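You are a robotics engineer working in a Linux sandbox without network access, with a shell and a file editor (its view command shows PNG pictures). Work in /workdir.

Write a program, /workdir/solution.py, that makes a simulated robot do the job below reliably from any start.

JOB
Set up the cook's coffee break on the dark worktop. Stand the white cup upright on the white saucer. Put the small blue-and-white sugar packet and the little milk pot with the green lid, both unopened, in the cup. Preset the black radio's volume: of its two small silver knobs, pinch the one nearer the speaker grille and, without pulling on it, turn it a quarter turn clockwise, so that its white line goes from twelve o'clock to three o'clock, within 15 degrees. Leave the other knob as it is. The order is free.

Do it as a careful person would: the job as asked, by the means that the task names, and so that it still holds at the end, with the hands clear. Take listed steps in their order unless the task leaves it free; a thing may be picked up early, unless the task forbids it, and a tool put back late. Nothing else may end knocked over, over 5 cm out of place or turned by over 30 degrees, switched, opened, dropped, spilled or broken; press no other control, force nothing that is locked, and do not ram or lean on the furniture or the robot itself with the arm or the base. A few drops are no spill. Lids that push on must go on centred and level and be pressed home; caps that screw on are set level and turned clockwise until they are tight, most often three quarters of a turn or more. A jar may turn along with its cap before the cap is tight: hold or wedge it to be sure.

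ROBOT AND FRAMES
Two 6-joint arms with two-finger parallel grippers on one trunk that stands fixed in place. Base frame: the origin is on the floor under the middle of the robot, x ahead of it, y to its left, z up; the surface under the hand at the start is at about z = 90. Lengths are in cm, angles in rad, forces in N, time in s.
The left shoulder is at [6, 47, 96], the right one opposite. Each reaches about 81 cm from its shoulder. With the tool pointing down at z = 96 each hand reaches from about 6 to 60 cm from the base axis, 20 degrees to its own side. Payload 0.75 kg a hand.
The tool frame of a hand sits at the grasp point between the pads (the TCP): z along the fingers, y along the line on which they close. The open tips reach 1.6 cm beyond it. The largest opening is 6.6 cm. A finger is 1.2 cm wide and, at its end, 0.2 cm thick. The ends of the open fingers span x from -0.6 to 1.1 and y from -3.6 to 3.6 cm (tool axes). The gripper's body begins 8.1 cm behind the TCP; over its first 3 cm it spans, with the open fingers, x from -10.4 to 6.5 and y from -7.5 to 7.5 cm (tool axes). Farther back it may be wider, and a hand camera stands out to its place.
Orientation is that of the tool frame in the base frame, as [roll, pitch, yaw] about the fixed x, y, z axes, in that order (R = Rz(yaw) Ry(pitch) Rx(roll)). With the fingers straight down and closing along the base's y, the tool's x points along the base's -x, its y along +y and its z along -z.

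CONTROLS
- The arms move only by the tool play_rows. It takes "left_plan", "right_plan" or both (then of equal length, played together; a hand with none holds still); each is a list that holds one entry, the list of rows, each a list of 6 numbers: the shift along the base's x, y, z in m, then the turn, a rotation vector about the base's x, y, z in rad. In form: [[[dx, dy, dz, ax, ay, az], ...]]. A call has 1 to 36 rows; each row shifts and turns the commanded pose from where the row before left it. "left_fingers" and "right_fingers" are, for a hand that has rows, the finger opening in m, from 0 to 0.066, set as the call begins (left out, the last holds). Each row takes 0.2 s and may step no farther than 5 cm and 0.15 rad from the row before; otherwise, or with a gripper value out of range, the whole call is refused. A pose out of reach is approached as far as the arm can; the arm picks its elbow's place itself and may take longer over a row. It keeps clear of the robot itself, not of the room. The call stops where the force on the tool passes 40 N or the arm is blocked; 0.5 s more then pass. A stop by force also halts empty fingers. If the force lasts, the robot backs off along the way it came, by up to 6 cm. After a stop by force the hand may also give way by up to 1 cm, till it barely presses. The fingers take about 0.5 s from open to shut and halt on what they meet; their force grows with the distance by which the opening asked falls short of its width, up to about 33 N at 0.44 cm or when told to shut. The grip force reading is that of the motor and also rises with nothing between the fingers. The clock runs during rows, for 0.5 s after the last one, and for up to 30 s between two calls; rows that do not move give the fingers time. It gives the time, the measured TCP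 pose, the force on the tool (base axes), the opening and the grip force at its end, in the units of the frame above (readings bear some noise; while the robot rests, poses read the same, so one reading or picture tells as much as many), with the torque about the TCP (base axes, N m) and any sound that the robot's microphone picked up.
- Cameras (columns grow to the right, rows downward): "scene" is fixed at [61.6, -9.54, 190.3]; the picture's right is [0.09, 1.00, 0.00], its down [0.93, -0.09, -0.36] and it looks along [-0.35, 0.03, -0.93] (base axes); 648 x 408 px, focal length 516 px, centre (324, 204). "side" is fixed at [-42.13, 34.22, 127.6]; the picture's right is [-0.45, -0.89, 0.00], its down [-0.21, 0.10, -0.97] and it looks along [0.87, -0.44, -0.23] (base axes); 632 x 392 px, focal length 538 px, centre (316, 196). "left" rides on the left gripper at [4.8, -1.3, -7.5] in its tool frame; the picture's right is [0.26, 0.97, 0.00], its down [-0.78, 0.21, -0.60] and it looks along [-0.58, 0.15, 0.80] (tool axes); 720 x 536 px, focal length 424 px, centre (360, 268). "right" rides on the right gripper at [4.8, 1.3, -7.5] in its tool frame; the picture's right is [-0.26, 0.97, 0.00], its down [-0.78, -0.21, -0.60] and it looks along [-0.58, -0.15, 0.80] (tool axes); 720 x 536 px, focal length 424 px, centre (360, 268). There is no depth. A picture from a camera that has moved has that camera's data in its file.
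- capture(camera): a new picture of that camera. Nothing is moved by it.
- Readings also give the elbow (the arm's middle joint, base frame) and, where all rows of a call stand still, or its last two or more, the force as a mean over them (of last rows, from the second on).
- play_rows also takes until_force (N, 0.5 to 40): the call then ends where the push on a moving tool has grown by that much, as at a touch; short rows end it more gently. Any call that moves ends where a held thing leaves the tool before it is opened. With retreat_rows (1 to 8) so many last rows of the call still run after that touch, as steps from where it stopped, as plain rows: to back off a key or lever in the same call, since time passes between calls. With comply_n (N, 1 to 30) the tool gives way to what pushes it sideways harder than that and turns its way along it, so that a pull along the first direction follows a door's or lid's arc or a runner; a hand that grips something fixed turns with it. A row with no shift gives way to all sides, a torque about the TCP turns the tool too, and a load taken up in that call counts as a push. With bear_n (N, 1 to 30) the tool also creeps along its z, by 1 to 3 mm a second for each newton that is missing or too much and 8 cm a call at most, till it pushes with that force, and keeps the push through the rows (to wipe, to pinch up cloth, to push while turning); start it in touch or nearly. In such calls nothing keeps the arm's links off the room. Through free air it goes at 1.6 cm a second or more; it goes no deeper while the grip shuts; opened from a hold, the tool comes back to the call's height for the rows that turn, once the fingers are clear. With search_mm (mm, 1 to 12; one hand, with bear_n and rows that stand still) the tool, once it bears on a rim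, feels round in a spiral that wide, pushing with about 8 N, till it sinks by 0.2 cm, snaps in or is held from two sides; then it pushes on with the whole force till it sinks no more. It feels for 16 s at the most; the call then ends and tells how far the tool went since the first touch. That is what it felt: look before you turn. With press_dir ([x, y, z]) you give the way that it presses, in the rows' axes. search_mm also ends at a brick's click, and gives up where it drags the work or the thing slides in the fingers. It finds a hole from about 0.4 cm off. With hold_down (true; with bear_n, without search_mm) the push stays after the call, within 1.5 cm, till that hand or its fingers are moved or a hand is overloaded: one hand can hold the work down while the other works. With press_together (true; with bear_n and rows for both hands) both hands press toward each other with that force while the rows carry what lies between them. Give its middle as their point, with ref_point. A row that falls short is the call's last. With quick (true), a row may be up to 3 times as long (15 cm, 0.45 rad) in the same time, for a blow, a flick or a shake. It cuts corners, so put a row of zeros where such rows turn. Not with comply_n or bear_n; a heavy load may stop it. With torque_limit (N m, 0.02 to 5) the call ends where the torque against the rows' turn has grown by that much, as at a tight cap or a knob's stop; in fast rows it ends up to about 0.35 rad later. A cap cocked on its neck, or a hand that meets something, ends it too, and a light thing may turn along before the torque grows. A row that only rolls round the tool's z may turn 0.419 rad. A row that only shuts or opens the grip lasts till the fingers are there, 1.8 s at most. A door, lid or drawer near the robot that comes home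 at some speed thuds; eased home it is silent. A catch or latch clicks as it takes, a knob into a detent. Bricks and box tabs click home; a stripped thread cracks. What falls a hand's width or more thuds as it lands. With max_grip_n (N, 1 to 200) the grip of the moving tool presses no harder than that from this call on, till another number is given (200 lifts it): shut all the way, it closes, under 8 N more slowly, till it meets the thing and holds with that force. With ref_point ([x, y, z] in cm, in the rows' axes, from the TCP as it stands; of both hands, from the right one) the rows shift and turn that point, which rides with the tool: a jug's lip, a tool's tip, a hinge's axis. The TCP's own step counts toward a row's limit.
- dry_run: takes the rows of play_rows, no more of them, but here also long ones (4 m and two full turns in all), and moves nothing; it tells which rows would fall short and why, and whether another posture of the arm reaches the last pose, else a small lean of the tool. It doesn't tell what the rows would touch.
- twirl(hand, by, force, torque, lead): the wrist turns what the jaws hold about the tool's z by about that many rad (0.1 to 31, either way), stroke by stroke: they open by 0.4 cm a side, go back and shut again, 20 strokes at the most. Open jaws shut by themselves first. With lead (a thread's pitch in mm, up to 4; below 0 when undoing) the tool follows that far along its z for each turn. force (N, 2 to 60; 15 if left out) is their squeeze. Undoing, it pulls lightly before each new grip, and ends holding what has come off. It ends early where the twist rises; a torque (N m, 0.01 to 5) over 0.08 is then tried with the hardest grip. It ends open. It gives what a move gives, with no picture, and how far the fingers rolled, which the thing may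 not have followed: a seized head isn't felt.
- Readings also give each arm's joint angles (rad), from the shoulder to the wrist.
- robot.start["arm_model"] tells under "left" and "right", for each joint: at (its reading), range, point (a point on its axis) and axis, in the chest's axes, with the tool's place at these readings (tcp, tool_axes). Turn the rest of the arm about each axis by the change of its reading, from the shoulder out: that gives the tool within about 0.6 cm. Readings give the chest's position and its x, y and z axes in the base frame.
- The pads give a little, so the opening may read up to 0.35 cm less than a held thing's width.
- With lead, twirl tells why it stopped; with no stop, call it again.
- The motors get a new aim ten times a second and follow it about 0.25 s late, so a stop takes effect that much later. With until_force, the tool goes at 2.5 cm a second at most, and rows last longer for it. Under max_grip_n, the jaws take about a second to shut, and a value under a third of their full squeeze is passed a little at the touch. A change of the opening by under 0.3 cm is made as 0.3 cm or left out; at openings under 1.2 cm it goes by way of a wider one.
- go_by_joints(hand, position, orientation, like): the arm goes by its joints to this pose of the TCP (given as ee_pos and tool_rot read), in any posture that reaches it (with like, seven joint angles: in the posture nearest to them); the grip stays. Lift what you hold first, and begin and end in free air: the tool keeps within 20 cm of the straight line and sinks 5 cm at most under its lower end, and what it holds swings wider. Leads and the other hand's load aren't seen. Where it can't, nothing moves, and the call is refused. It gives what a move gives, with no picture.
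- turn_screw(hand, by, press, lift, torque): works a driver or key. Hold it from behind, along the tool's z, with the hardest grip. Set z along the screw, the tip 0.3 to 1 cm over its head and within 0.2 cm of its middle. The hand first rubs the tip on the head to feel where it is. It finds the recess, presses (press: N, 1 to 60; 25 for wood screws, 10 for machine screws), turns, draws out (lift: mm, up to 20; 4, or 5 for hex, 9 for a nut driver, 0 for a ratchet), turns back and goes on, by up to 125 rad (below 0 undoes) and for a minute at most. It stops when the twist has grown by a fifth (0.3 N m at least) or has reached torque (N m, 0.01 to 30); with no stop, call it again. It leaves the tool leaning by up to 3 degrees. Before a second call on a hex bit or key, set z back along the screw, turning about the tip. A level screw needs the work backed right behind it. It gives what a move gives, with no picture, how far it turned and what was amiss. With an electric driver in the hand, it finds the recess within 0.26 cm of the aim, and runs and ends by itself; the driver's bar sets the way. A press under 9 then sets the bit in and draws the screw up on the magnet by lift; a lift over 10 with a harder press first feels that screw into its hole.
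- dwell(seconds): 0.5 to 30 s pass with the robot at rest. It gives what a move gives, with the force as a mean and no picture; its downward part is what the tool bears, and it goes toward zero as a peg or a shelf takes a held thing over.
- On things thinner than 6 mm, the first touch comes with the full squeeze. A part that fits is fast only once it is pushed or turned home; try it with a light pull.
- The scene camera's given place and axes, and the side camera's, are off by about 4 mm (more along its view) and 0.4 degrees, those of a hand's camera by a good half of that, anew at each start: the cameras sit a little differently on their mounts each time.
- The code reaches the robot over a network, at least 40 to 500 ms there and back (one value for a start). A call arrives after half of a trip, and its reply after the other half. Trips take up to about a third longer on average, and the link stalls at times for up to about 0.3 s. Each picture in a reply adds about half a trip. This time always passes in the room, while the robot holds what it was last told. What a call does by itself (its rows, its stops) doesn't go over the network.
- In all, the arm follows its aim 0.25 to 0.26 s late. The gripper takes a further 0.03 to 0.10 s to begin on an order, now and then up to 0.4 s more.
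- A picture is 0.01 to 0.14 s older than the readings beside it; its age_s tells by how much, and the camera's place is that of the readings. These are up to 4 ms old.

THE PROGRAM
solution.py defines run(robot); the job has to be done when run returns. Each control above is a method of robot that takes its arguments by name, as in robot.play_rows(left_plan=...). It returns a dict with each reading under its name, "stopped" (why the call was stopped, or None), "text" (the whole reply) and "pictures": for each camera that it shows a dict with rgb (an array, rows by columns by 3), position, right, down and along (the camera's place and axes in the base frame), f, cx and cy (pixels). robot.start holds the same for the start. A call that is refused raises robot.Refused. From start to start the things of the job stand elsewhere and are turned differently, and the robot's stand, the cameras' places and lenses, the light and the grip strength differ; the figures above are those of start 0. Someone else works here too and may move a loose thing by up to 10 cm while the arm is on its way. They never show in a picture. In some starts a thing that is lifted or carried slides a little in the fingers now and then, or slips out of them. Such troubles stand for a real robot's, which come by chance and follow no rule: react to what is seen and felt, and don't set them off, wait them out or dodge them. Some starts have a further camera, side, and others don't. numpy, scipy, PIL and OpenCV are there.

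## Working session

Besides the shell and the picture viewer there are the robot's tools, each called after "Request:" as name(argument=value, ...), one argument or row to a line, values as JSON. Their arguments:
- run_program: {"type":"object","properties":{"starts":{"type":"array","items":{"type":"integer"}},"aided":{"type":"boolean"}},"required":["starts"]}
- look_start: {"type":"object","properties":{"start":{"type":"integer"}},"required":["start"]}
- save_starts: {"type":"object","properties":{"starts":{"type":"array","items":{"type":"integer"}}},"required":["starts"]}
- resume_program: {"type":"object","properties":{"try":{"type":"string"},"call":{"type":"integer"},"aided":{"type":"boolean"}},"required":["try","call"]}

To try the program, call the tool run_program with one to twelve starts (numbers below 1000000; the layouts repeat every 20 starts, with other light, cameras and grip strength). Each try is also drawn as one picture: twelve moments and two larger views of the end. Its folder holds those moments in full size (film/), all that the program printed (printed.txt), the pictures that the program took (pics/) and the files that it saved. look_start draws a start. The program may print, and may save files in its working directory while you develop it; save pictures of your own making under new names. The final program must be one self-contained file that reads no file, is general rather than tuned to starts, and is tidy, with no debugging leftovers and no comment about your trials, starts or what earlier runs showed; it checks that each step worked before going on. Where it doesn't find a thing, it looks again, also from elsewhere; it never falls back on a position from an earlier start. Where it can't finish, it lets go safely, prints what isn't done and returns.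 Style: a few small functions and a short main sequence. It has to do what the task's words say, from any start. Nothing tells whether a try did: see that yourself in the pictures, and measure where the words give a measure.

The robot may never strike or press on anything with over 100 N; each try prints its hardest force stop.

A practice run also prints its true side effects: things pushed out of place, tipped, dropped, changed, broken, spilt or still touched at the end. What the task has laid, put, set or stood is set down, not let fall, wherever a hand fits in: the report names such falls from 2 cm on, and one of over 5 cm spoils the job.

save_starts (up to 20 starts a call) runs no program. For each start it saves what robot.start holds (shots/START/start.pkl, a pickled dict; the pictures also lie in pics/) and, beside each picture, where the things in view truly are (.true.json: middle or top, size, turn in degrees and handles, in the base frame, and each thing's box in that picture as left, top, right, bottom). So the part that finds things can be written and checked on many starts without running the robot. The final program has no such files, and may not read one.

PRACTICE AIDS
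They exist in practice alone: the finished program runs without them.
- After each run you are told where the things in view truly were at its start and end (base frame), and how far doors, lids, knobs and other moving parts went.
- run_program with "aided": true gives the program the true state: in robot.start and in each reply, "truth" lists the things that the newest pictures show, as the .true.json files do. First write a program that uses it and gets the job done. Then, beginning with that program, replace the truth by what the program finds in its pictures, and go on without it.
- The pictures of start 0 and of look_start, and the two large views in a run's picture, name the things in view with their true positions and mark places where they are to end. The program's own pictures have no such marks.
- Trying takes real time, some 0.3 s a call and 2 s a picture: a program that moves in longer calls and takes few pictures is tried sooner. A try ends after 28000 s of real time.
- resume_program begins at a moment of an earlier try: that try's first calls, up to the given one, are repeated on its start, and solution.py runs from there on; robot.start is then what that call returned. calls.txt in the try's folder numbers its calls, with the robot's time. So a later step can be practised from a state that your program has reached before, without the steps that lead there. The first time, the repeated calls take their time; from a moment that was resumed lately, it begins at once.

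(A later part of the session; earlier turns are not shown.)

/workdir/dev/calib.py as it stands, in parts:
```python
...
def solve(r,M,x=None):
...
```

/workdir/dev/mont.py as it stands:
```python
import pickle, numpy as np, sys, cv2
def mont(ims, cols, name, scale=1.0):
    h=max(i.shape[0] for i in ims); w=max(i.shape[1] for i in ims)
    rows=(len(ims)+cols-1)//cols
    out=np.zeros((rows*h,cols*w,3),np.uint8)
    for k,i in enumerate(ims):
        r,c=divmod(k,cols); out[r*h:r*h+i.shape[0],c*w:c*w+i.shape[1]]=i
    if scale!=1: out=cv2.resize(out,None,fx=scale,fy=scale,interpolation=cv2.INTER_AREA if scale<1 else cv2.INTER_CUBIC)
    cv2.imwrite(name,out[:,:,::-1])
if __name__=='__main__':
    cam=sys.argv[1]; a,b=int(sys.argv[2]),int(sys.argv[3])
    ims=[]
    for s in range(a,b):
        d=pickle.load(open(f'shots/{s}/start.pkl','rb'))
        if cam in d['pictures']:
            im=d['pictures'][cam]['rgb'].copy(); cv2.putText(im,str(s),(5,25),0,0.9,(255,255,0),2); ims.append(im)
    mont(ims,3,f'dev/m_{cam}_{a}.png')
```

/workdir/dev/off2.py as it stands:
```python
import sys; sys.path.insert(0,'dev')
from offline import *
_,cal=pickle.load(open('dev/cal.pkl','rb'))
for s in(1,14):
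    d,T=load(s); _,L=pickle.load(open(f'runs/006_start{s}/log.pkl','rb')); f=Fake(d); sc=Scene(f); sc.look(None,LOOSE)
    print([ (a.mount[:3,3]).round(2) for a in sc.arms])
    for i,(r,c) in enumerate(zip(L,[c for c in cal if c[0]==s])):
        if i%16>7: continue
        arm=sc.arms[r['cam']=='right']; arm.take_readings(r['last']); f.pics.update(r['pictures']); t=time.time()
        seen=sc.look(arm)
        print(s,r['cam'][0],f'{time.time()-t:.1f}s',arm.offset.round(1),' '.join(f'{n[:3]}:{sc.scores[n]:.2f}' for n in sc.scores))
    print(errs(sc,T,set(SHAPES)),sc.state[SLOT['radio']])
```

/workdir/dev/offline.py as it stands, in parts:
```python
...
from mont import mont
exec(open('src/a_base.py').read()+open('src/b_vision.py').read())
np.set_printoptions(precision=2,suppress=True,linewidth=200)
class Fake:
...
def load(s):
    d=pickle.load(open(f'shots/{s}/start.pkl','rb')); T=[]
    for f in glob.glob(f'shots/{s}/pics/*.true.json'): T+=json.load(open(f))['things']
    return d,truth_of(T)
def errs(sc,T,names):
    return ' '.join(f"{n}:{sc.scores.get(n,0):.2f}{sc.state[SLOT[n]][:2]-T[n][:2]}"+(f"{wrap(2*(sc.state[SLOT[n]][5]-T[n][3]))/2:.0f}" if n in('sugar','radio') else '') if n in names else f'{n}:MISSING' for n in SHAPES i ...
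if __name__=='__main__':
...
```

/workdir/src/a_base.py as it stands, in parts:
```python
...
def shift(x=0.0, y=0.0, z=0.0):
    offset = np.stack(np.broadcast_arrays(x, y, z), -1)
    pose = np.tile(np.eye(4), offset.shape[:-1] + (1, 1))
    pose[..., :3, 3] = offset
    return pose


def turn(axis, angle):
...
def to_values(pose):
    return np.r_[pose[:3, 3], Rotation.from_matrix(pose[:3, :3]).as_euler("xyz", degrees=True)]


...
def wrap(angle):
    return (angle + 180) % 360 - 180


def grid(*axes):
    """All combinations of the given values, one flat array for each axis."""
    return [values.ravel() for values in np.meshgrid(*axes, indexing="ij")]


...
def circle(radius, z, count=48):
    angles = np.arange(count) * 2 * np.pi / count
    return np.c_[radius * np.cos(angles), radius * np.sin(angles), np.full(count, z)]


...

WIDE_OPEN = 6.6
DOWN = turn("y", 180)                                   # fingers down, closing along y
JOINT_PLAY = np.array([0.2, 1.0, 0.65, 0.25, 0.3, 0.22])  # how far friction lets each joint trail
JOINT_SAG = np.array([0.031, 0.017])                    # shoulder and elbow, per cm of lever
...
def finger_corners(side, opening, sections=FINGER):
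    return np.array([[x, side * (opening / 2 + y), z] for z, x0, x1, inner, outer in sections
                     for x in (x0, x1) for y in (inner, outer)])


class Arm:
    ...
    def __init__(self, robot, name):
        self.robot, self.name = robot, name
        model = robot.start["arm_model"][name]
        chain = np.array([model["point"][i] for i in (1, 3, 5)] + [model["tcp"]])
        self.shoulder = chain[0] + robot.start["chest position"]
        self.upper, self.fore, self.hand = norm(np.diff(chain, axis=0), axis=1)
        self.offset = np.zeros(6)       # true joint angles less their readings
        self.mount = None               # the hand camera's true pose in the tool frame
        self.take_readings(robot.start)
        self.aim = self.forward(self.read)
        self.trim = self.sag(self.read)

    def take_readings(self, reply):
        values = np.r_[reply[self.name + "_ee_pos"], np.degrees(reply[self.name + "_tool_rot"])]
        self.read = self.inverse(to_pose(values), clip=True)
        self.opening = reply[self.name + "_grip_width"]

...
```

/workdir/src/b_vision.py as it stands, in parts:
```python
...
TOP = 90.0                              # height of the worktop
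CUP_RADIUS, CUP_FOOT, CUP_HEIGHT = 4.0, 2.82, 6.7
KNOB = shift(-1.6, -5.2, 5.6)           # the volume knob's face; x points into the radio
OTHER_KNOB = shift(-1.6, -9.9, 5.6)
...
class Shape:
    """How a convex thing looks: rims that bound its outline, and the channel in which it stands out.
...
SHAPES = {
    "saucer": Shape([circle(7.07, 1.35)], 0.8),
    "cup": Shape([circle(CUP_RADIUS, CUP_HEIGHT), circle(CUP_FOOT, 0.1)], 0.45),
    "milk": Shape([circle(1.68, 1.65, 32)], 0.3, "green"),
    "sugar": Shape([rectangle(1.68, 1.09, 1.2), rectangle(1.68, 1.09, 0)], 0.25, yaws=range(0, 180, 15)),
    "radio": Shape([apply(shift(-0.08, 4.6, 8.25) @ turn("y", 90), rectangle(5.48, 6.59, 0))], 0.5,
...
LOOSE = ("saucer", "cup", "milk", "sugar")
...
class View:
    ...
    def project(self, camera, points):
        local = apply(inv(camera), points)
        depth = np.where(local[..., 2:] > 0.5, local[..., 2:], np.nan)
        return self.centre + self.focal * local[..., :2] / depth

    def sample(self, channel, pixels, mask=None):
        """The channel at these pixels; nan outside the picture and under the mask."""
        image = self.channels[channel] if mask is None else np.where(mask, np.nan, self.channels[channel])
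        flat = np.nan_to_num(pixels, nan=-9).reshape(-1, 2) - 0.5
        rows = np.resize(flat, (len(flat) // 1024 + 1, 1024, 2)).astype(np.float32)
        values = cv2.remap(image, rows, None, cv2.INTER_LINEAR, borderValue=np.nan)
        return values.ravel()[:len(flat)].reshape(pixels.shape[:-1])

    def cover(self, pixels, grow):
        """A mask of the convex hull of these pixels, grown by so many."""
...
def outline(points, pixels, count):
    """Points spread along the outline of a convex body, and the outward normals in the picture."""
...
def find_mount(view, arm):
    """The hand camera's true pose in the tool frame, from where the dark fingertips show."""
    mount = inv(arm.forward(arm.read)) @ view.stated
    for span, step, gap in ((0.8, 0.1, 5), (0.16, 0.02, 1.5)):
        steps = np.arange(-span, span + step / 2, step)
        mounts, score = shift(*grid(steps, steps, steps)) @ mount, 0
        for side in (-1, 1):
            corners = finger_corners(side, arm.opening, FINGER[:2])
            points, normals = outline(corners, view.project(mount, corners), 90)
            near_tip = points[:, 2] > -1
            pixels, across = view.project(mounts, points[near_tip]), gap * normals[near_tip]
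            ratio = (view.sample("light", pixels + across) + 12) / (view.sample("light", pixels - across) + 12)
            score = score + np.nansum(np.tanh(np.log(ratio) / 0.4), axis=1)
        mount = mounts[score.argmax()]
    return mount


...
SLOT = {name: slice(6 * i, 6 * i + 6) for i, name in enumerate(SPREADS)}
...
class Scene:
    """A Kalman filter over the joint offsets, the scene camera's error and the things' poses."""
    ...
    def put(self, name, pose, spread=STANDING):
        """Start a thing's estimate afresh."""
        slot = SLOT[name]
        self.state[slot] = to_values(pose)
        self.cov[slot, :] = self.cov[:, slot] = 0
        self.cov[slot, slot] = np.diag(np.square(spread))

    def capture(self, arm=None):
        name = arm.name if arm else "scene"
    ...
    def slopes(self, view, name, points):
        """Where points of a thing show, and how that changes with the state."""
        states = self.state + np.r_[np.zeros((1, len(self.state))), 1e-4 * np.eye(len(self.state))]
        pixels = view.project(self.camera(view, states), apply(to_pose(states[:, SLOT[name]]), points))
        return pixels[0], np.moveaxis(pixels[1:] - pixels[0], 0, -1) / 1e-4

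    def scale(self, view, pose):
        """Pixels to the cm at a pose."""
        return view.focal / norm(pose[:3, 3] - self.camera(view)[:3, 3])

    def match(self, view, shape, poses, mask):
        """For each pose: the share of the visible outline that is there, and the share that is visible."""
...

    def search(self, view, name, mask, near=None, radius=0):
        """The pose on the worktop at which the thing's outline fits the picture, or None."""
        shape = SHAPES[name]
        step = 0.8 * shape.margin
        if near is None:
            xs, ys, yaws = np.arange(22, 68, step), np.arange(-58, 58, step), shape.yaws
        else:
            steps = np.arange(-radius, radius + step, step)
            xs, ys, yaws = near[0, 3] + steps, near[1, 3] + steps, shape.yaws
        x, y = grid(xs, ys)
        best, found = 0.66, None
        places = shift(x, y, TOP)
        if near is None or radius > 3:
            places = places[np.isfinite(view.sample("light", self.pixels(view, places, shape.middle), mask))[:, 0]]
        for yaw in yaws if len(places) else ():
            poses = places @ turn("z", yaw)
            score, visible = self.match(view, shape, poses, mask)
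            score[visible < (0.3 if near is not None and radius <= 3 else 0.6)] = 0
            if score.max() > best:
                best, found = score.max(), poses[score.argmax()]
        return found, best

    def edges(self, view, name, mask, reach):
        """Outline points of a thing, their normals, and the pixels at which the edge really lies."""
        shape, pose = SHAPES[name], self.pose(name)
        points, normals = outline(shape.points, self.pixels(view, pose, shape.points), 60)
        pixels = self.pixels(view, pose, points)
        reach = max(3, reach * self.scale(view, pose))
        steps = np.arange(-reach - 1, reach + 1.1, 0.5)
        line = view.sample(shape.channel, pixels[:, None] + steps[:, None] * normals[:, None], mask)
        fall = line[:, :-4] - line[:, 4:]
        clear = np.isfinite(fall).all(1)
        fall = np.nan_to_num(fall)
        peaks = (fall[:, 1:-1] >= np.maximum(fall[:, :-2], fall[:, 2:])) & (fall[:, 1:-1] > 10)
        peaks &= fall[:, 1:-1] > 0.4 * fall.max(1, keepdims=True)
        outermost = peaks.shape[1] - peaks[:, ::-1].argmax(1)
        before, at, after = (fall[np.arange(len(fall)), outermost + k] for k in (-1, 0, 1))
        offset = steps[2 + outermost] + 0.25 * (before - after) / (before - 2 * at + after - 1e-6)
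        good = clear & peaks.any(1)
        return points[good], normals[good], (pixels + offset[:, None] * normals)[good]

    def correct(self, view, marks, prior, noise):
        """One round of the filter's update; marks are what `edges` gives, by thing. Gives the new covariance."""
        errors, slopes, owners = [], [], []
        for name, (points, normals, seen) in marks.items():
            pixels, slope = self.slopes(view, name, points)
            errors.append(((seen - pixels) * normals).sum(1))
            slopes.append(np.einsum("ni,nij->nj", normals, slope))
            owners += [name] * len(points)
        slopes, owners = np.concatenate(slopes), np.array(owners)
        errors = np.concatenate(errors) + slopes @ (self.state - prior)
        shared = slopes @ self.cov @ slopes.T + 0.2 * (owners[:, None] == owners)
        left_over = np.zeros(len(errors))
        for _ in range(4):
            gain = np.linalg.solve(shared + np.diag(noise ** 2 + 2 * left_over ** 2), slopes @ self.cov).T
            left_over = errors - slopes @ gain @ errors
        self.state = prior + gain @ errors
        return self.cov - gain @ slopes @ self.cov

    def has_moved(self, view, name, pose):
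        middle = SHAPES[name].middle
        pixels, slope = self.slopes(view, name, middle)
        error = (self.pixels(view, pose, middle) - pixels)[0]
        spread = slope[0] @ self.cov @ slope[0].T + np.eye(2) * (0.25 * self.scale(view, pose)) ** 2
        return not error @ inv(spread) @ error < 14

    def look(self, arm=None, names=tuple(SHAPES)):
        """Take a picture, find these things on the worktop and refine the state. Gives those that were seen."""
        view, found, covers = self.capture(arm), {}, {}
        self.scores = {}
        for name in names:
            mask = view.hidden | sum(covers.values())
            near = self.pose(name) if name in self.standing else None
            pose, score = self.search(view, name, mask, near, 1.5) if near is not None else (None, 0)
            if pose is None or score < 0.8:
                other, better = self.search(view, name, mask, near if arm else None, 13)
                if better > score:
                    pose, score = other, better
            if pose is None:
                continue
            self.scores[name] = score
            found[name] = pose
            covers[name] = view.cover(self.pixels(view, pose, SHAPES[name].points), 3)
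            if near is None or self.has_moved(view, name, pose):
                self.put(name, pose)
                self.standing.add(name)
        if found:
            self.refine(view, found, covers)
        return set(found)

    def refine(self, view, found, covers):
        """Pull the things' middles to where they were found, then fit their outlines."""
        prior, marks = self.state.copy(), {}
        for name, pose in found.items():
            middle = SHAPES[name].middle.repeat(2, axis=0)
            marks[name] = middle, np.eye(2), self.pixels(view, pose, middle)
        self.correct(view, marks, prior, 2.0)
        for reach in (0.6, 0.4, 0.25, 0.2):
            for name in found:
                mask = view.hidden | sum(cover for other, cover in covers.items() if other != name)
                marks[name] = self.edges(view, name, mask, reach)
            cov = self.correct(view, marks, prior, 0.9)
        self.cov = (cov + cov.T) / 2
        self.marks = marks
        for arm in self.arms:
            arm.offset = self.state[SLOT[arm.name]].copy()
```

View /workdir/dev/a.png

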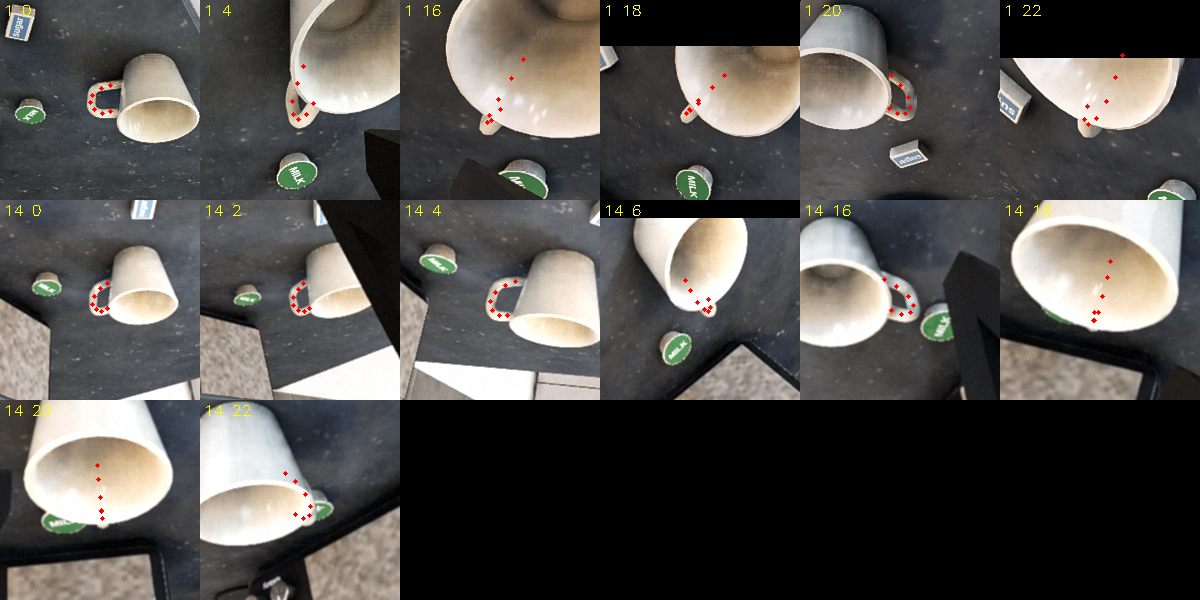

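```bash
cd /workdir && df -h . | tail -1 && head -12 runs/007_start4/calls.txt | cut -c1-200 && ls runs/007_start4/pics | head -30 && python - <<'E'
import pickle
_,L=pickle.load(open('runs/006_start1/log.pkl','rb'))
r=L[0]; print(r.keys()); print(r['last']['text'][:900]); print([k for k in r['last']]); print(str(r.get('truth'))[:700])
E
```

```text
/dev/vda        252G  1.7G   80G   3% /
1 1.0 s play_rows
2 2.7 s play_rows
3 6.1 s play_rows
4 6.8 s play_rows
5 7.6 s play_rows
6 8.3 s play_rows
7 9.3 s play_rows
8 10.0 s play_rows
9 10.8 s play_rows
10 12.1 s play_rows
11 12.8 s play_rows
12 13.8 s play_rows
000_left.json
000_left.png
000_right.json
000_right.png
000_scene.json
000_scene.png
000_side.json
000_side.png
dict_keys(['stopped', 'text', 'taken', 'truth', 'pictures', 'last', 'cam'])
clock: 8.6
left_ee_pos: [28.15, 45.09, 114.34]
left_tool_rot: [-3.126, -0.012, -3.141]
left_contact_force: [10.1, -3.2, 8.0]
left_wrist_torque: [0.09, 0.02, 0.1]
left_grip_width: 6.6
left_gripper_force: 0.1
left_joint angles: [0.072, -0.405, 0.0, 1.693, 0.017, 1.866, 0.075]
left_elbow: [-0.29, 47.4, 125.92]
right_ee_pos: [24.23, -22.03, 113.91]
right_tool_rot: [-3.091, 0.122, -1.92]
right_contact_force: [-5.7, -10.1, -10.2]
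right_wrist_torque: [-0.31, 0.35, -0.04]
right_grip_width: 6.6
right_gripper_force: 0.0
right_joint angles: [0.951, -0.223, 0.0, 1.553, -0.017, 1.681, -0.272]
right_elbow: [5.51, -47.69, 126.6]
right joints allow a turn about the tool's z of: [3.316, -2.618]
chest position: [-0.0, -0.02, 96.0]
chest axes: [[1.0, 0.0, 0.0], [0.0, 1.0, 0.0], [0.0, 0.0, 1.0]]
['stopped', 'text', 'clock', 'left_ee_pos', 'left_tool_rot', 'left_contact_force', 'left_wrist_torque', 'left_grip_width', 'left_gripper_force', 'left_joint angles', 'left_elbow', 'right_ee_pos', 'right_tool_rot', 'right_contact_force', 'right_wrist_torque', 'right_grip_width', 'right_gripper_force', 'right_joint angles', 'right_elbow', "right joints allow a turn about the tool's z of", 'chest position', 'chest axes', 'truth']
[{'name': 'coffee cup', 'centre': [32.8, 8.2, 93.3], 'size': [11.1, 8.0, 6.7], 'yaw': -26.0, 'tilt': 0, 'foot_top_z': [90.0, 96.7]}, {'name': 'saucer by the waffle iron', 'centre': [42.2, -19.5, 90.9], 'size': [14.0, 14.0, 1.8], 'yaw': 173.0, 'tilt': 0, 'foot_top_z': [90.0, 91.8]}, {'name': 'sugar cube pack', 'centre': [39.1, -4.7, 90.6], 'size': [3.4, 2.2, 1.2], 'yaw': -137.0, 'tilt': 0, 'foot_top_z': [90.0, 91.2]}, {'name': 'milk portion', 'centre': [46.3, 7.5, 90.8], 'size': [3.6, 3.6, 1.6], 'yaw': 24.0, 'tilt': 0, 'foot_top_z': [90.0, 91.6]}, {'name': 'radio volume knob', 'centre': [54.1, -5.2, 95.6], 'handles': [[53.9, -5.2, 95.6]], 'moves': 'turns', 'axis': [1.0, 0.0, 0.0], 'pivot': [5
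```

```bash
cd /workdir && python - <<'E'
p='src/b_vision.py'; s=open(p).read()
# search over given poses
old=s[s.index("    def search(self, view, name, mask, near=None"):s.index("    def edges(self")]
new='''    def search(self, view, name, mask, places, yaws, least_score, least_visible):
        """The pose, among these places and turns, at which the thing's outline fits best; None if none fits."""
        best, found = least_score, None
        for yaw in yaws if len(places) else ():
            poses = places @ turn("z", yaw)
            score, visible = self.match(view, SHAPES[name], poses, mask)
            score[visible < least_visible] = 0
            if score.max() > best:
                best, found = score.max(), poses[score.argmax()]
        return found

    def locate(self, view, name, mask):
        """Where a thing shows, or None. One that has moved, or is new, must show nearly whole."""
        shape, known = SHAPES[name], self.pose(name) if name in self.standing else None
        step = 0.8 * shape.margin
        around = lambda radius: shift(*grid(*[np.arange(-radius, radius + step, step)] * 2)) @ known
        if known is not None:
            pose = self.search(view, name, mask, around(1.5), [0], 0.78, 0.3)
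            if pose is not None and not self.has_moved(view, name, pose):
                return pose
        if known is not None and view.arm:
            places = shift(*around(13)[:, :2, 3].T, TOP)
        else:
            places = shift(*grid(np.arange(22, 68, step), np.arange(-58, 58, step)), TOP)
        places = places[np.isfinite(view.sample("light", self.pixels(view, places, shape.middle), mask))[:, 0]]
        pose = self.search(view, name, mask, places, shape.yaws, 0.7, 0.7)
        if pose is not None and (known is None or self.has_moved(view, name, pose)):
            self.put(name, pose)
        return pose

'''
s=s.replace(old,new)
old=s[s.index("    def has_moved(self"):s.index("    def refine(self")]
new='''    def has_moved(self, view, name, pose):
        middle = SHAPES[name].middle
        pixels, slope = self.slopes(view, name, middle)
        error = (self.pixels(view, pose, middle) - pixels)[0]
        spread = slope[0] @ self.cov @ slope[0].T + np.eye(2) * (0.25 * self.scale(view, pose)) ** 2
        turned = name == "sugar" and abs(wrap(2 * (to_values(pose)[5] - self.state[SLOT[name]][5]))) > 45
        return turned or not error @ inv(spread) @ error < 14

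    def mask(self, view, poses, but=None):
        """What is hidden by the hand and by things at these poses."""
        return view.hidden | sum(view.cover(self.pixels(view, pose, SHAPES[name].points), 3)
                                 for name, pose in poses.items() if name != but)

    def look(self, arm=None, also=()):
        """Take a picture, find the standing things and `also` in it, refine the state. Gives those that show."""
        view, found = self.capture(arm), {}
        expected = {name: self.pose(name) for name in self.standing}
        for name in SHAPES:
            if name in self.standing or name in also:
                pose = self.locate(view, name, self.mask(view, expected | found, but=name))
                if pose is not None:
                    found[name] = pose
        if found:
            self.refine(view, found, {name: self.mask(view, expected | found, but=name) for name in found})
        if "cup" in found:
            self.find_handle(view, self.mask(view, {name: self.pose(name) for name in self.standing}))
        return set(found)

    def find_handle(self, view, mask):
        """Turn the cup's estimate to where a thin, light loop shows beside it."""
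        turns = np.arange(0, 360, 4)
        pixels = self.pixels(view, self.pose("cup") @ turn("z", turns), HANDLE)
        beside = 0.9 * self.scale(view, self.pose("cup")) * circle(1, 0, 8)[:, :2]
        around = view.sample("light", pixels[:, :, None] + beside).reshape(len(turns), len(HANDLE), 2, 4)
        light, ground = view.sample("light", pixels, mask), around.max(2).min(2)
        score = np.nansum(np.tanh((light - ground) / (light + ground + 20) / 0.2) - 0.4, axis=1)
        if score.max() > 1.2:
            self.state[SLOT["cup"]][5] += turns[score.argmax()]

'''
s=s.replace(old,new)
old=s[s.index("    def refine(self"):]
new='''    def refine(self, view, found, masks):
        """Pull the things' middles to where they were found, then fit their outlines."""
        prior, marks = self.state.copy(), {}
        for name, pose in found.items():
            middle = SHAPES[name].middle.repeat(2, axis=0)
            marks[name] = middle, np.eye(2), self.pixels(view, pose, middle)
        self.correct(view, marks, prior, 2.0)
        for reach in (0.6, 0.4, 0.25, 0.2):
            cov = self.correct(view, {name: self.edges(view, name, masks[name], reach) for name in found}, prior, 0.9)
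        self.cov = (cov + cov.T) / 2
        for arm in self.arms:
            arm.offset = self.state[SLOT[arm.name]].copy()
'''
s=s.replace(old,new)
s=s.replace('''        self.cov[slot, slot] = np.diag(np.square(spread))
''','''        self.cov[slot, slot] = np.diag(np.square(spread))
        self.standing.add(name)
''')
s=s.replace('''            for side in (-1, 1):
                view.hidden |= view.cover(view.project(arm.mount, finger_corners(side, arm.opening)), 5)
''','''            for points in (finger_corners(-1, arm.opening), finger_corners(1, arm.opening), arm.load):
                view.hidden |= view.cover(view.project(arm.mount, points), 5)
''')
s=s.replace('''KNOB = shift(-1.6, -5.2, 5.6) ''','''HANDLE = np.array([[4.7, 0, 5.6], [5.4, 0, 5.6], [6.1, 0, 5.4], [6.6, 0, 4.8], [6.7, 0, 4.0], [6.6, 0, 3.2],
                   [6.1, 0, 2.4], [5.3, 0, 1.9]])
KNOB = shift(-1.6, -5.2, 5.6) ''')
s=s.replace('''    "saucer": Shape([circle(7.07, 1.35)], 0.8),
    "cup": Shape([circle(CUP_RADIUS, CUP_HEIGHT), circle(CUP_FOOT, 0.1)], 0.45),
''','''    "saucer": Shape([circle(7.07, 1.35)], 0.8),
    "cup": Shape([circle(CUP_RADIUS, CUP_HEIGHT), circle(CUP_FOOT, 0.1)], 0.45),
''')
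open(p,'w').write(s)
p='src/a_base.py'; s=open(p).read()
s=s.replace('''        self.take_readings(robot.start)
''','''        self.load = NOTHING             # points round what the hand holds, in the tool frame
        self.take_readings(robot.start)
''')
s=s.replace('''WIDE_OPEN = 6.6
''','''WIDE_OPEN = 6.6
NOTHING = np.zeros((0, 3))
''')
open(p,'w').write(s)
p='dev/offline.py'; s=open(p).read()
s=s.replace("""f"{n}:{sc.scores.get(n,0):.2f}{sc.state""","""f"{n}:{sc.state""").replace("""if n in('sugar','radio') else '')""","""if n in('sugar','radio') else f"{wrap(sc.state[SLOT[n]][5]-T[n][3]):.0f}" if n=='cup' else '')""")
open(p,'w').write(s)
p='dev/off2.py'; s=open(p).read()
s=s.replace("sc.look(arm)","sc.look(arm,['radio'])").replace("""' '.join(f'{n[:3]}:{sc.scores[n]:.2f}' for n in sc.scores)""","""' '.join(n[:3] for n in sorted(seen)),round(wrap(sc.state[SLOT['cup']][5]-T['cup'][3]))""")
open(p,'w').write(s)
E
python dev/off2.py & python dev/offline.py 0 20 > /tmp/o.txt; wait; cat /tmp/o.txt
```

```text
[array([ 4.93, -1.33, -7.75]), array([ 4.64,  1.18, -7.67])]
1 r 1.3s [ 1.3 -0.7  0.4 -0.9 -3.  -0.6] cup mil rad sau sug -1
1 r 0.1s [ 0.7  0.1 -0.2 -0.7 -3.6 -1.2] cup mil rad sau sug -1
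1 r 0.2s [ 0.3  0.1 -0.1 -0.6 -3.5 -1.6] mil rad sau sug -1
1 r 0.2s [ 0.1  0.2 -0.1 -0.7 -3.6 -1.8] cup mil rad sug 1
1 r 0.1s [ 0.2 -0.   0.  -0.8 -3.4 -1.8] cup mil rad sau sug 0
1 r 0.3s [ 0.2 -0.1  0.2 -0.7 -3.5 -1.9] mil rad sau sug 0
1 r 0.3s [ 0.1 -0.2  0.2 -0.8 -3.5 -2. ] mil sau sug 0
1 r 0.1s [ 0.1 -0.1  0.2 -0.8 -3.5 -2. ] cup mil rad sau sug 0
1 l 0.1s [ 0.3  2.7 -1.5  0.6 -1.3  0.5] rad sau sug 1
1 l 0.1s [ 0.1  2.7 -1.5  0.9 -1.2  0.1] mil rad sug 1
1 l 0.4s [ 0.1  2.6 -2.1  1.1 -0.1 -0.2] mil rad 1
1 l 0.8s [ 0.3  2.2 -2.1  0.6 -0.   0.2] cup mil rad sau sug 4
1 l 0.3s [ 1.   2.7 -2.7 -0.4 -0.   2.5] cup mil sau sug 1
1 l 0.1s [ 1.3  1.8 -2.2 -0.1  0.5  2.9] cup mil sau sug 3
1 l 0.2s [ 1.5  2.  -2.2 -0.2  0.5  3.3] cup mil rad sau sug 1
1 l 0.1s [ 1.6  2.  -2.2 -0.2  0.7  3.6] cup mil rad sau sug 1
saucer:[2.47 0.16] cup:[ 1.52 -0.12]1 milk:[1.57 0.39] sugar:[1.98 0.1 ]2 radio:[1.75 0.7 ]2 [56.65  0.7  89.99  0.02 -0.02  1.72]
[array([ 4.65, -1.21, -7.48]), array([ 4.87,  1.31, -7.67])]
14 r 1.3s [-0.4 -0.8  0.   4.2 -0.8 -0.4] cup mil rad sau sug 1
14 r 0.1s [-0.6 -0.  -0.5  4.  -1.2 -0.4] cup mil rad sau sug 2
14 r 0.5s [-1.1  0.2 -0.4  4.1 -1.4 -1.2] cup mil rad sau 2
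14 r 0.4s [-1.1 -0.5  0.1  3.9 -1.6 -1.3] cup mil rad sug 2
14 r 0.1s [-1.  -0.5  0.3  3.9 -1.5 -1.3] cup mil sug 1
14 r 0.1s [-1.  -0.5  0.3  3.8 -1.4 -1.3] cup mil rad sug 1
14 r 0.1s [-1.  -0.6  0.3  3.6 -1.5 -1.1] cup mil rad sug 0
14 r 0.1s [-0.9 -0.6  0.4  3.7 -1.5 -1.1] cup mil rad sau sug 0
14 l 0.1s [ 0.7  0.3 -0.5 -0.4  1.1  2.6] cup mil sau sug 0
14 l 0.3s [ 0.9  0.4 -0.1 -0.6  0.8  2.7] cup mil rad sau 1
14 l 0.2s [ 0.9  0.5 -0.3 -0.6  1.1  2.7] cup rad sau 1
14 l 0.2s [ 0.8  0.6 -0.4 -0.7  1.3  2.8] cup mil rad sug 1
14 l 0.1s [ 0.8  0.4 -0.3 -0.5  1.3  2.8] cup mil rad sug 1
14 l 0.3s [ 0.6  0.5 -0.3 -0.6  1.1  2.7] cup mil rad 2
14 l 0.3s [ 0.9  0.5 -0.3 -0.5  1.1  2.6] cup mil rad 2
14 l 0.3s [ 0.6  0.6 -0.4 -0.6  1.   2.4] cup mil rad -2
saucer:[0.23 0.29] cup:[0.19 0.15]-2 milk:[0.22 0.19] sugar:[0.2  0.16]0 radio:[0.16 0.19]-0 [55.06  5.19 89.99 -0.08 -0.07 -0.11]
0 0.2 7.4s saucer:[-0.07 -0.01] cup:[-0.05 -0.16]-2 milk:[-0.05 -0.11] sugar:[-0.15 -0.06]-2
1 0.1 7.6s saucer:[0.05 0.02] cup:[0.23 0.21]-2 milk:[0.27 0.19] sugar:[0.14 0.21]-1
2 0.2 6.9s saucer:[0.21 0.25] cup:[0.33 0.24]1 milk:[0.45 0.18] sugar:[0.4  0.15]-0
3 0.2 7.6s saucer:[ 0.8  -0.18] cup:[ 0.78 -0.11]2 milk:[ 0.83 -0.17] sugar:[ 0.87 -0.14]-1
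4 0.1 7.4s saucer:[-0.49 -0.69] cup:[-0.41 -0.86]-2 milk:[-0.46 -0.83] sugar:[-0.39 -0.7 ]1
5 0.1 6.3s saucer:[-0.83  0.04] cup:[-0.65  0.2 ]3 milk:[-0.74  0.21] sugar:[-0.73  0.25]-0
6 0.1 6.8s saucer:[ 0.04 -0.14] cup:[ 0.01 -0.07]-4 milk:[ 0.12 -0.06] sugar:[ 0.08 -0.07]-1
7 0.1 5.5s saucer:[0.1  0.07] cup:[-0.07 -0.08]0 milk:[-0.01 -0.01] sugar:[ 0.06 -0.19]1
8 0.1 4.7s saucer:[-0.77 -0.26] cup:[-0.8  -0.38]1 milk:[-0.7  -0.38] sugar:[-0.77 -0.43]1
9 0.1 5.0s saucer:[-0.44 -0.37] cup:[-0.49 -0.1 ]3 milk:[-0.43 -0.27] sugar:[-0.43 -0.28]2
10 0.1 5.1s saucer:[0.38 0.09] cup:[0.5  0.03]3 milk:[0.53 0.06] sugar:[0.46 0.18]-1
11 0.1 5.8s saucer:[-0.64 -0.24] cup:[-0.45  0.07]2 milk:[-0.44 -0.04] sugar:[-0.52 -0.05]-1
12 0.1 5.9s saucer:[-0.53  0.57] cup:[-0.49  0.66]1 milk:[-0.42  0.66] sugar:[-0.52  0.55]1
13 0.1 6.1s saucer:[-0.01 -0.1 ] cup:[-0.16 -0.04]-2 milk:[-0.03 -0.08] sugar:[-0.19 -0.08]-0
14 0.1 6.1s saucer:[-0.03 -0.37] cup:[ 0.04 -0.09]1 milk:[ 0.18 -0.19] sugar:[ 0.   -0.17]0
15 0.1 5.4s saucer:[-0.2  -0.45] cup:[-0.13 -0.3 ]-1 milk:[-0.03 -0.37] sugar:[-0.07 -0.39]-1
16 0.1 4.9s saucer:[-0.66  0.45] cup:[-0.44  0.51]1 milk:[-0.5   0.47] sugar:[-0.6   0.46]-1
17 0.1 5.3s saucer:[-0.48 -0.43] cup:[-0.31 -0.04]-1 milk:[-0.18 -0.22] sugar:[-0.27 -0.24]-0
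18 0.1 5.1s saucer:[-0.5   0.03] cup:[-0.49  0.12]1 milk:[-0.44  0.07] sugar:[-0.46  0.  ]-0
19 0.1 5.3s saucer:[-1.24 -0.29] cup:[-1.17 -0.33]1 milk:[-1.15 -0.34] sugar:[-1.29 -0.43]1
```

```bash
cd /workdir && cat > dev/draw.py <<'E'
def draw(sc,view,rgb,found=None):
    im=rgb.copy()
    for n in sc.standing:
        px=sc.pixels(view,sc.pose(n),SHAPES[n].points)
        for p in px[np.isfinite(px).all(1)]:
            if abs(p).max()<3000: cv2.circle(im,tuple(p.astype(int)),1,(255,0,0),-1)
    for n,pose in (found or {}).items():
        px=sc.pixels(view,pose,SHAPES[n].points)
        for p in px[np.isfinite(px).all(1)]:
            if abs(p).max()<3000: cv2.circle(im,tuple(p.astype(int)),1,(0,255,255),-1)
    return im
E
cat > dev/off4.py <<'E'
import sys; sys.path.insert(0,'dev')
from offline import *
exec(open('dev/draw.py').read())
ims=[]
s=1
d,T=load(s); _,L=pickle.load(open(f'runs/006_start{s}/log.pkl','rb')); f=Fake(d); sc=Scene(f); sc.look(None,LOOSE)
orig=Scene.refine
def refine(self,view,found,masks):
    global F; F=found
    if i==16: ims.append(draw(self,view,r['pictures'][r['cam']]['rgb'],found))
    orig(self,view,found,masks)
    if i==16: ims.append(draw(self,view,r['pictures'][r['cam']]['rgb']))
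Scene.refine=refine
for i,r in enumerate(L):
    if i%16>7 or i>16: continue
    arm=sc.arms[r['cam']=='right']; arm.take_readings(r['last']); f.pics.update(r['pictures'])
    seen=sc.look(arm,['radio'])
mont(ims,2,'dev/a.png')
E
python dev/off4.py
```

```text
(no output)
```

View /workdir/dev/a.png

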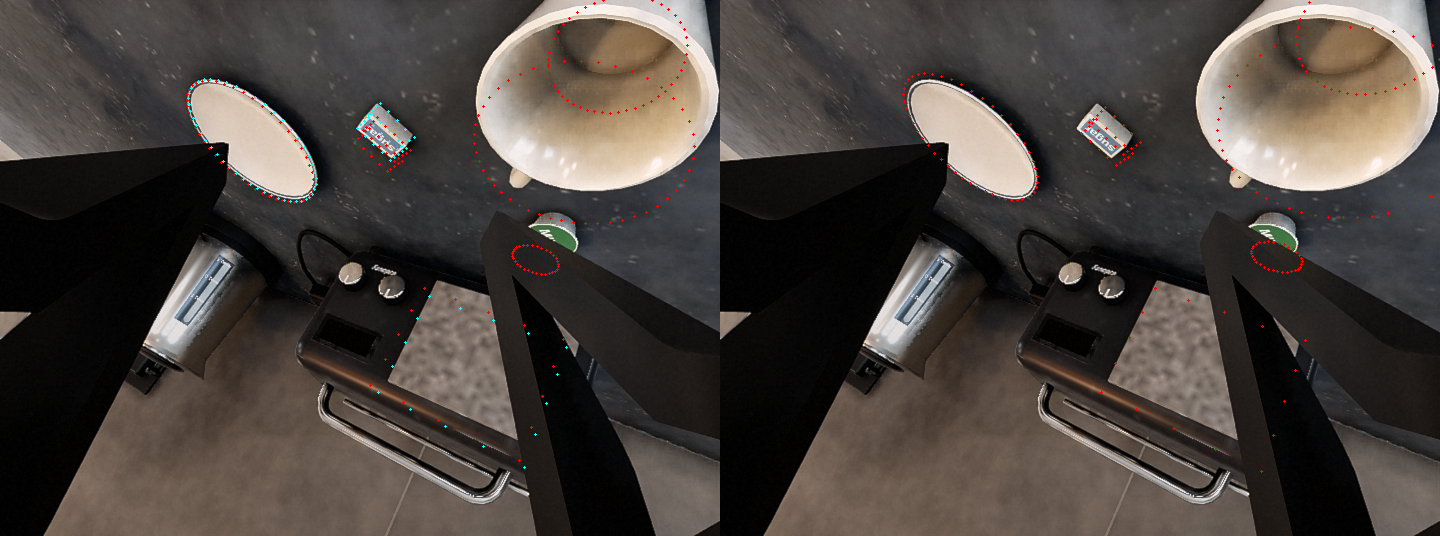

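```bash
cd /workdir && python - <<'E'
p='src/b_vision.py'; s=open(p).read()
old=s[s.index("    def correct(self"):s.index("    def has_moved(self")]
new='''    def correct(self, view, name, marks, prior, noise):
        """One round of the filter's update, from what `edges` gives. Gives the covariance and the errors left."""
        points, normals, seen = marks
        pixels, slopes = self.slopes(view, name, points)
        slopes = np.einsum("ni,nij->nj", normals, slopes)
        errors = ((seen - pixels) * normals).sum(1) + slopes @ (self.state - prior)
        shared = slopes @ self.cov @ slopes.T + 0.2
        left_over = np.zeros(len(errors))
        for _ in range(4):
            gain = np.linalg.solve(shared + np.diag(noise ** 2 + 2 * left_over ** 2), slopes @ self.cov).T
            left_over = errors - slopes @ gain @ errors
        self.state = prior + gain @ errors
        return self.cov - gain @ slopes @ self.cov, left_over

'''
s=s.replace(old,new)
old=s[s.index("    def mask(self"):s.index("    def find_handle(self")]
new='''    def mask(self, view, but=None):
        """What is hidden by the hand and by the standing things."""
        return view.hidden | sum(view.cover(self.pixels(view, self.pose(name), SHAPES[name].points), 3)
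                                 for name in self.standing - {but})

    def look(self, arm=None, also=()):
        """Take a picture, find the standing things and `also` in it, refine the state. Gives those that show."""
        view, seen = self.capture(arm), set()
        for name in [name for name in SHAPES if name in self.standing or name in also]:
            before, mask = (self.state.copy(), self.cov.copy(), set(self.standing)), self.mask(view, but=name)
            pose = self.locate(view, name, mask)
            if pose is not None and self.refine(view, name, pose, mask):
                seen.add(name)
            else:
                self.state, self.cov, self.standing = before
        if "cup" in seen:
            self.find_handle(view, self.mask(view))
        for arm in self.arms:
            arm.offset = self.state[SLOT[arm.name]].copy()
        return seen

'''
s=s.replace(old,new)
old=s[s.index("    def refine(self"):]
new='''    def refine(self, view, name, pose, mask):
        """Pull a thing's middle to where it was found, then fit its outline. Tells whether that fits."""
        prior, middle = self.state.copy(), SHAPES[name].middle.repeat(2, axis=0)
        self.correct(view, name, (middle, np.eye(2), self.pixels(view, pose, middle)), prior, 2.0)
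        for reach in (0.8, 0.6, 0.4, 0.25, 0.2):
            cov, errors = self.correct(view, name, self.edges(view, name, mask, reach), prior, 0.9)
        self.cov = (cov + cov.T) / 2
        return (abs(errors) < 1.5).sum() >= max(12, 0.7 * len(errors))
'''
s=s.replace(old,new)
open(p,'w').write(s)
E
python dev/off2.py & python dev/offline.py 0 8 > /tmp/o.txt; wait; cat /tmp/o.txt
```

```text
[array([ 4.93, -1.33, -7.75]), array([ 4.64,  1.18, -7.67])]
1 r 0.4s [ 1.5 -0.5  0.2 -0.9 -3.1 -0.4] cup mil sau sug -3
1 r 0.3s [ 0.5  0.2 -0.2 -0.6 -3.7 -1.4] cup mil sau sug 0
1 r 0.3s [ 0.2  0.1 -0.  -0.6 -3.6 -1.7] mil rad sau sug 1
1 r 0.1s [-0.1  0.2 -0.  -0.7 -3.8 -2.1] cup mil rad sug 2
1 r 0.1s [-0.1  0.   0.  -0.8 -3.6 -2. ] cup mil rad sau sug -2
1 r 0.1s [ 0.  -0.1  0.1 -0.7 -3.5 -2. ] mil rad sau sug -2
1 r 0.1s [-0.  -0.1  0.1 -0.8 -3.5 -2.1] mil sau sug -2
1 r 0.1s [-0.  -0.1  0.1 -0.8 -3.5 -2.1] cup mil rad sau sug 1
1 l 0.1s [ 1.3  0.3 -0.7 -1.1  0.5  4.9] cup rad sau sug 1
1 l 0.1s [ 0.8 -0.1 -0.3 -0.2  0.6  3.6] cup mil rad sau sug -2
1 l 0.1s [ 0.7  0.  -0.2 -0.3  0.4  3.7] cup mil rad sau sug -3
1 l 0.1s [ 0.8  0.  -0.3 -0.2  0.4  3.8] cup mil rad sau sug -2
1 l 0.1s [ 0.9 -0.  -0.2 -0.2  0.3  3.9] cup mil sau sug -2
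1 l 0.1s [ 0.9  0.  -0.2 -0.3  0.3  4. ] cup mil sau sug 1
1 l 0.1s [ 1.   0.2 -0.4 -0.3  0.4  3.9] cup mil rad sau sug 1
1 l 0.1s [ 1.   0.3 -0.4 -0.3  0.4  4.1] cup mil rad sau sug 1
saucer:[1.06 0.43] cup:[0.63 0.32]1 milk:[0.67 0.54] sugar:[0.81 0.42]0 radio:[0.8  0.67]1 [55.7   0.67 90.    0.04 -0.08  0.8 ]
[array([ 4.65, -1.21, -7.48]), array([ 4.87,  1.31, -7.67])]
14 r 0.4s [-0.4 -0.6 -0.1  4.2 -0.8 -0.5] cup mil rad sau sug 1
14 r 0.1s [-0.6  0.1 -0.6  4.1 -1.3 -0.5] cup mil rad sau sug 2
14 r 0.5s [-1.   0.1 -0.3  4.1 -1.4 -1.2] cup mil rad sau 2
14 r 0.1s [-1.  -0.5  0.2  3.9 -1.6 -1.2] cup mil rad sug 2
14 r 0.1s [-0.9 -0.5  0.3  3.9 -1.5 -1.2] cup mil rad sug -2
14 r 0.1s [-0.9 -0.5  0.3  3.8 -1.4 -1.3] cup mil rad sug 0
14 r 0.1s [-0.9 -0.6  0.3  3.6 -1.5 -1.1] cup mil rad sug 0
14 r 0.1s [-0.8 -0.6  0.4  3.7 -1.5 -1.1] cup mil rad sau sug -1
14 l 0.1s [ 0.7  0.2 -0.4 -0.4  1.1  2.6] cup mil sau sug -4
14 l 0.2s [ 0.9  0.2 -0.1 -0.6  0.9  2.6] cup mil rad sau -5
14 l 0.2s [ 0.9  0.4 -0.2 -0.6  1.1  2.7] cup rad sau -5
14 l 0.1s [ 0.8  0.5 -0.3 -0.7  1.3  2.7] cup mil rad sug -5
14 l 0.1s [ 0.7  0.4 -0.3 -0.5  1.3  2.7] cup rad sug -5
14 l 0.2s [ 0.6  0.4 -0.3 -0.6  1.1  2.7] cup mil rad -1
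14 l 0.3s [ 0.8  0.4 -0.3 -0.5  1.1  2.6] cup rad -1
14 l 0.3s [ 0.6  0.6 -0.4 -0.6  1.   2.4] cup mil rad -1
saucer:[0.22 0.29] cup:[0.19 0.17]-1 milk:[0.21 0.21] sugar:[0.2  0.18]1 radio:[0.16 0.22]-0 [55.06  5.22 89.99 -0.1  -0.08 -0.13]
0 0.2 6.4s saucer:[-0.02 -0.02] cup:[-0.01 -0.18]-3 milk:[-0.   -0.12] sugar:[-0.1  -0.07]-2
1 0.1 6.3s saucer:[0.03 0.01] cup:[0.21 0.18]-3 milk:[0.27 0.16] sugar:[0.12 0.19]-1
2 0.1 5.2s saucer:[0.22 0.18] cup:[0.34 0.18]1 milk:[0.46 0.11] sugar:[0.4  0.08]-0
3 0.1 7.0s saucer:[ 0.77 -0.18] cup:[ 0.75 -0.11]1 milk:[ 0.79 -0.18] sugar:[ 0.83 -0.14]-1
4 0.1 7.3s saucer:[-0.48 -0.67] cup:[-0.4  -0.84]-50 milk:[-0.45 -0.82] sugar:[-0.38 -0.68]1
5 0.1 6.2s saucer:[-0.81  0.06] cup:[-0.66  0.2 ]1 milk:[-0.74  0.22] sugar:[-0.72  0.26]-0
6 0.1 6.8s saucer:[ 0.   -0.16] cup:[-0.03 -0.09]-3 milk:[ 0.08 -0.08] sugar:[ 0.04 -0.09]-1
7 0.1 5.3s saucer:[0.03 0.11] cup:[-0.12 -0.03]1 milk:[-0.06  0.05] sugar:[ 0.   -0.13]1
```

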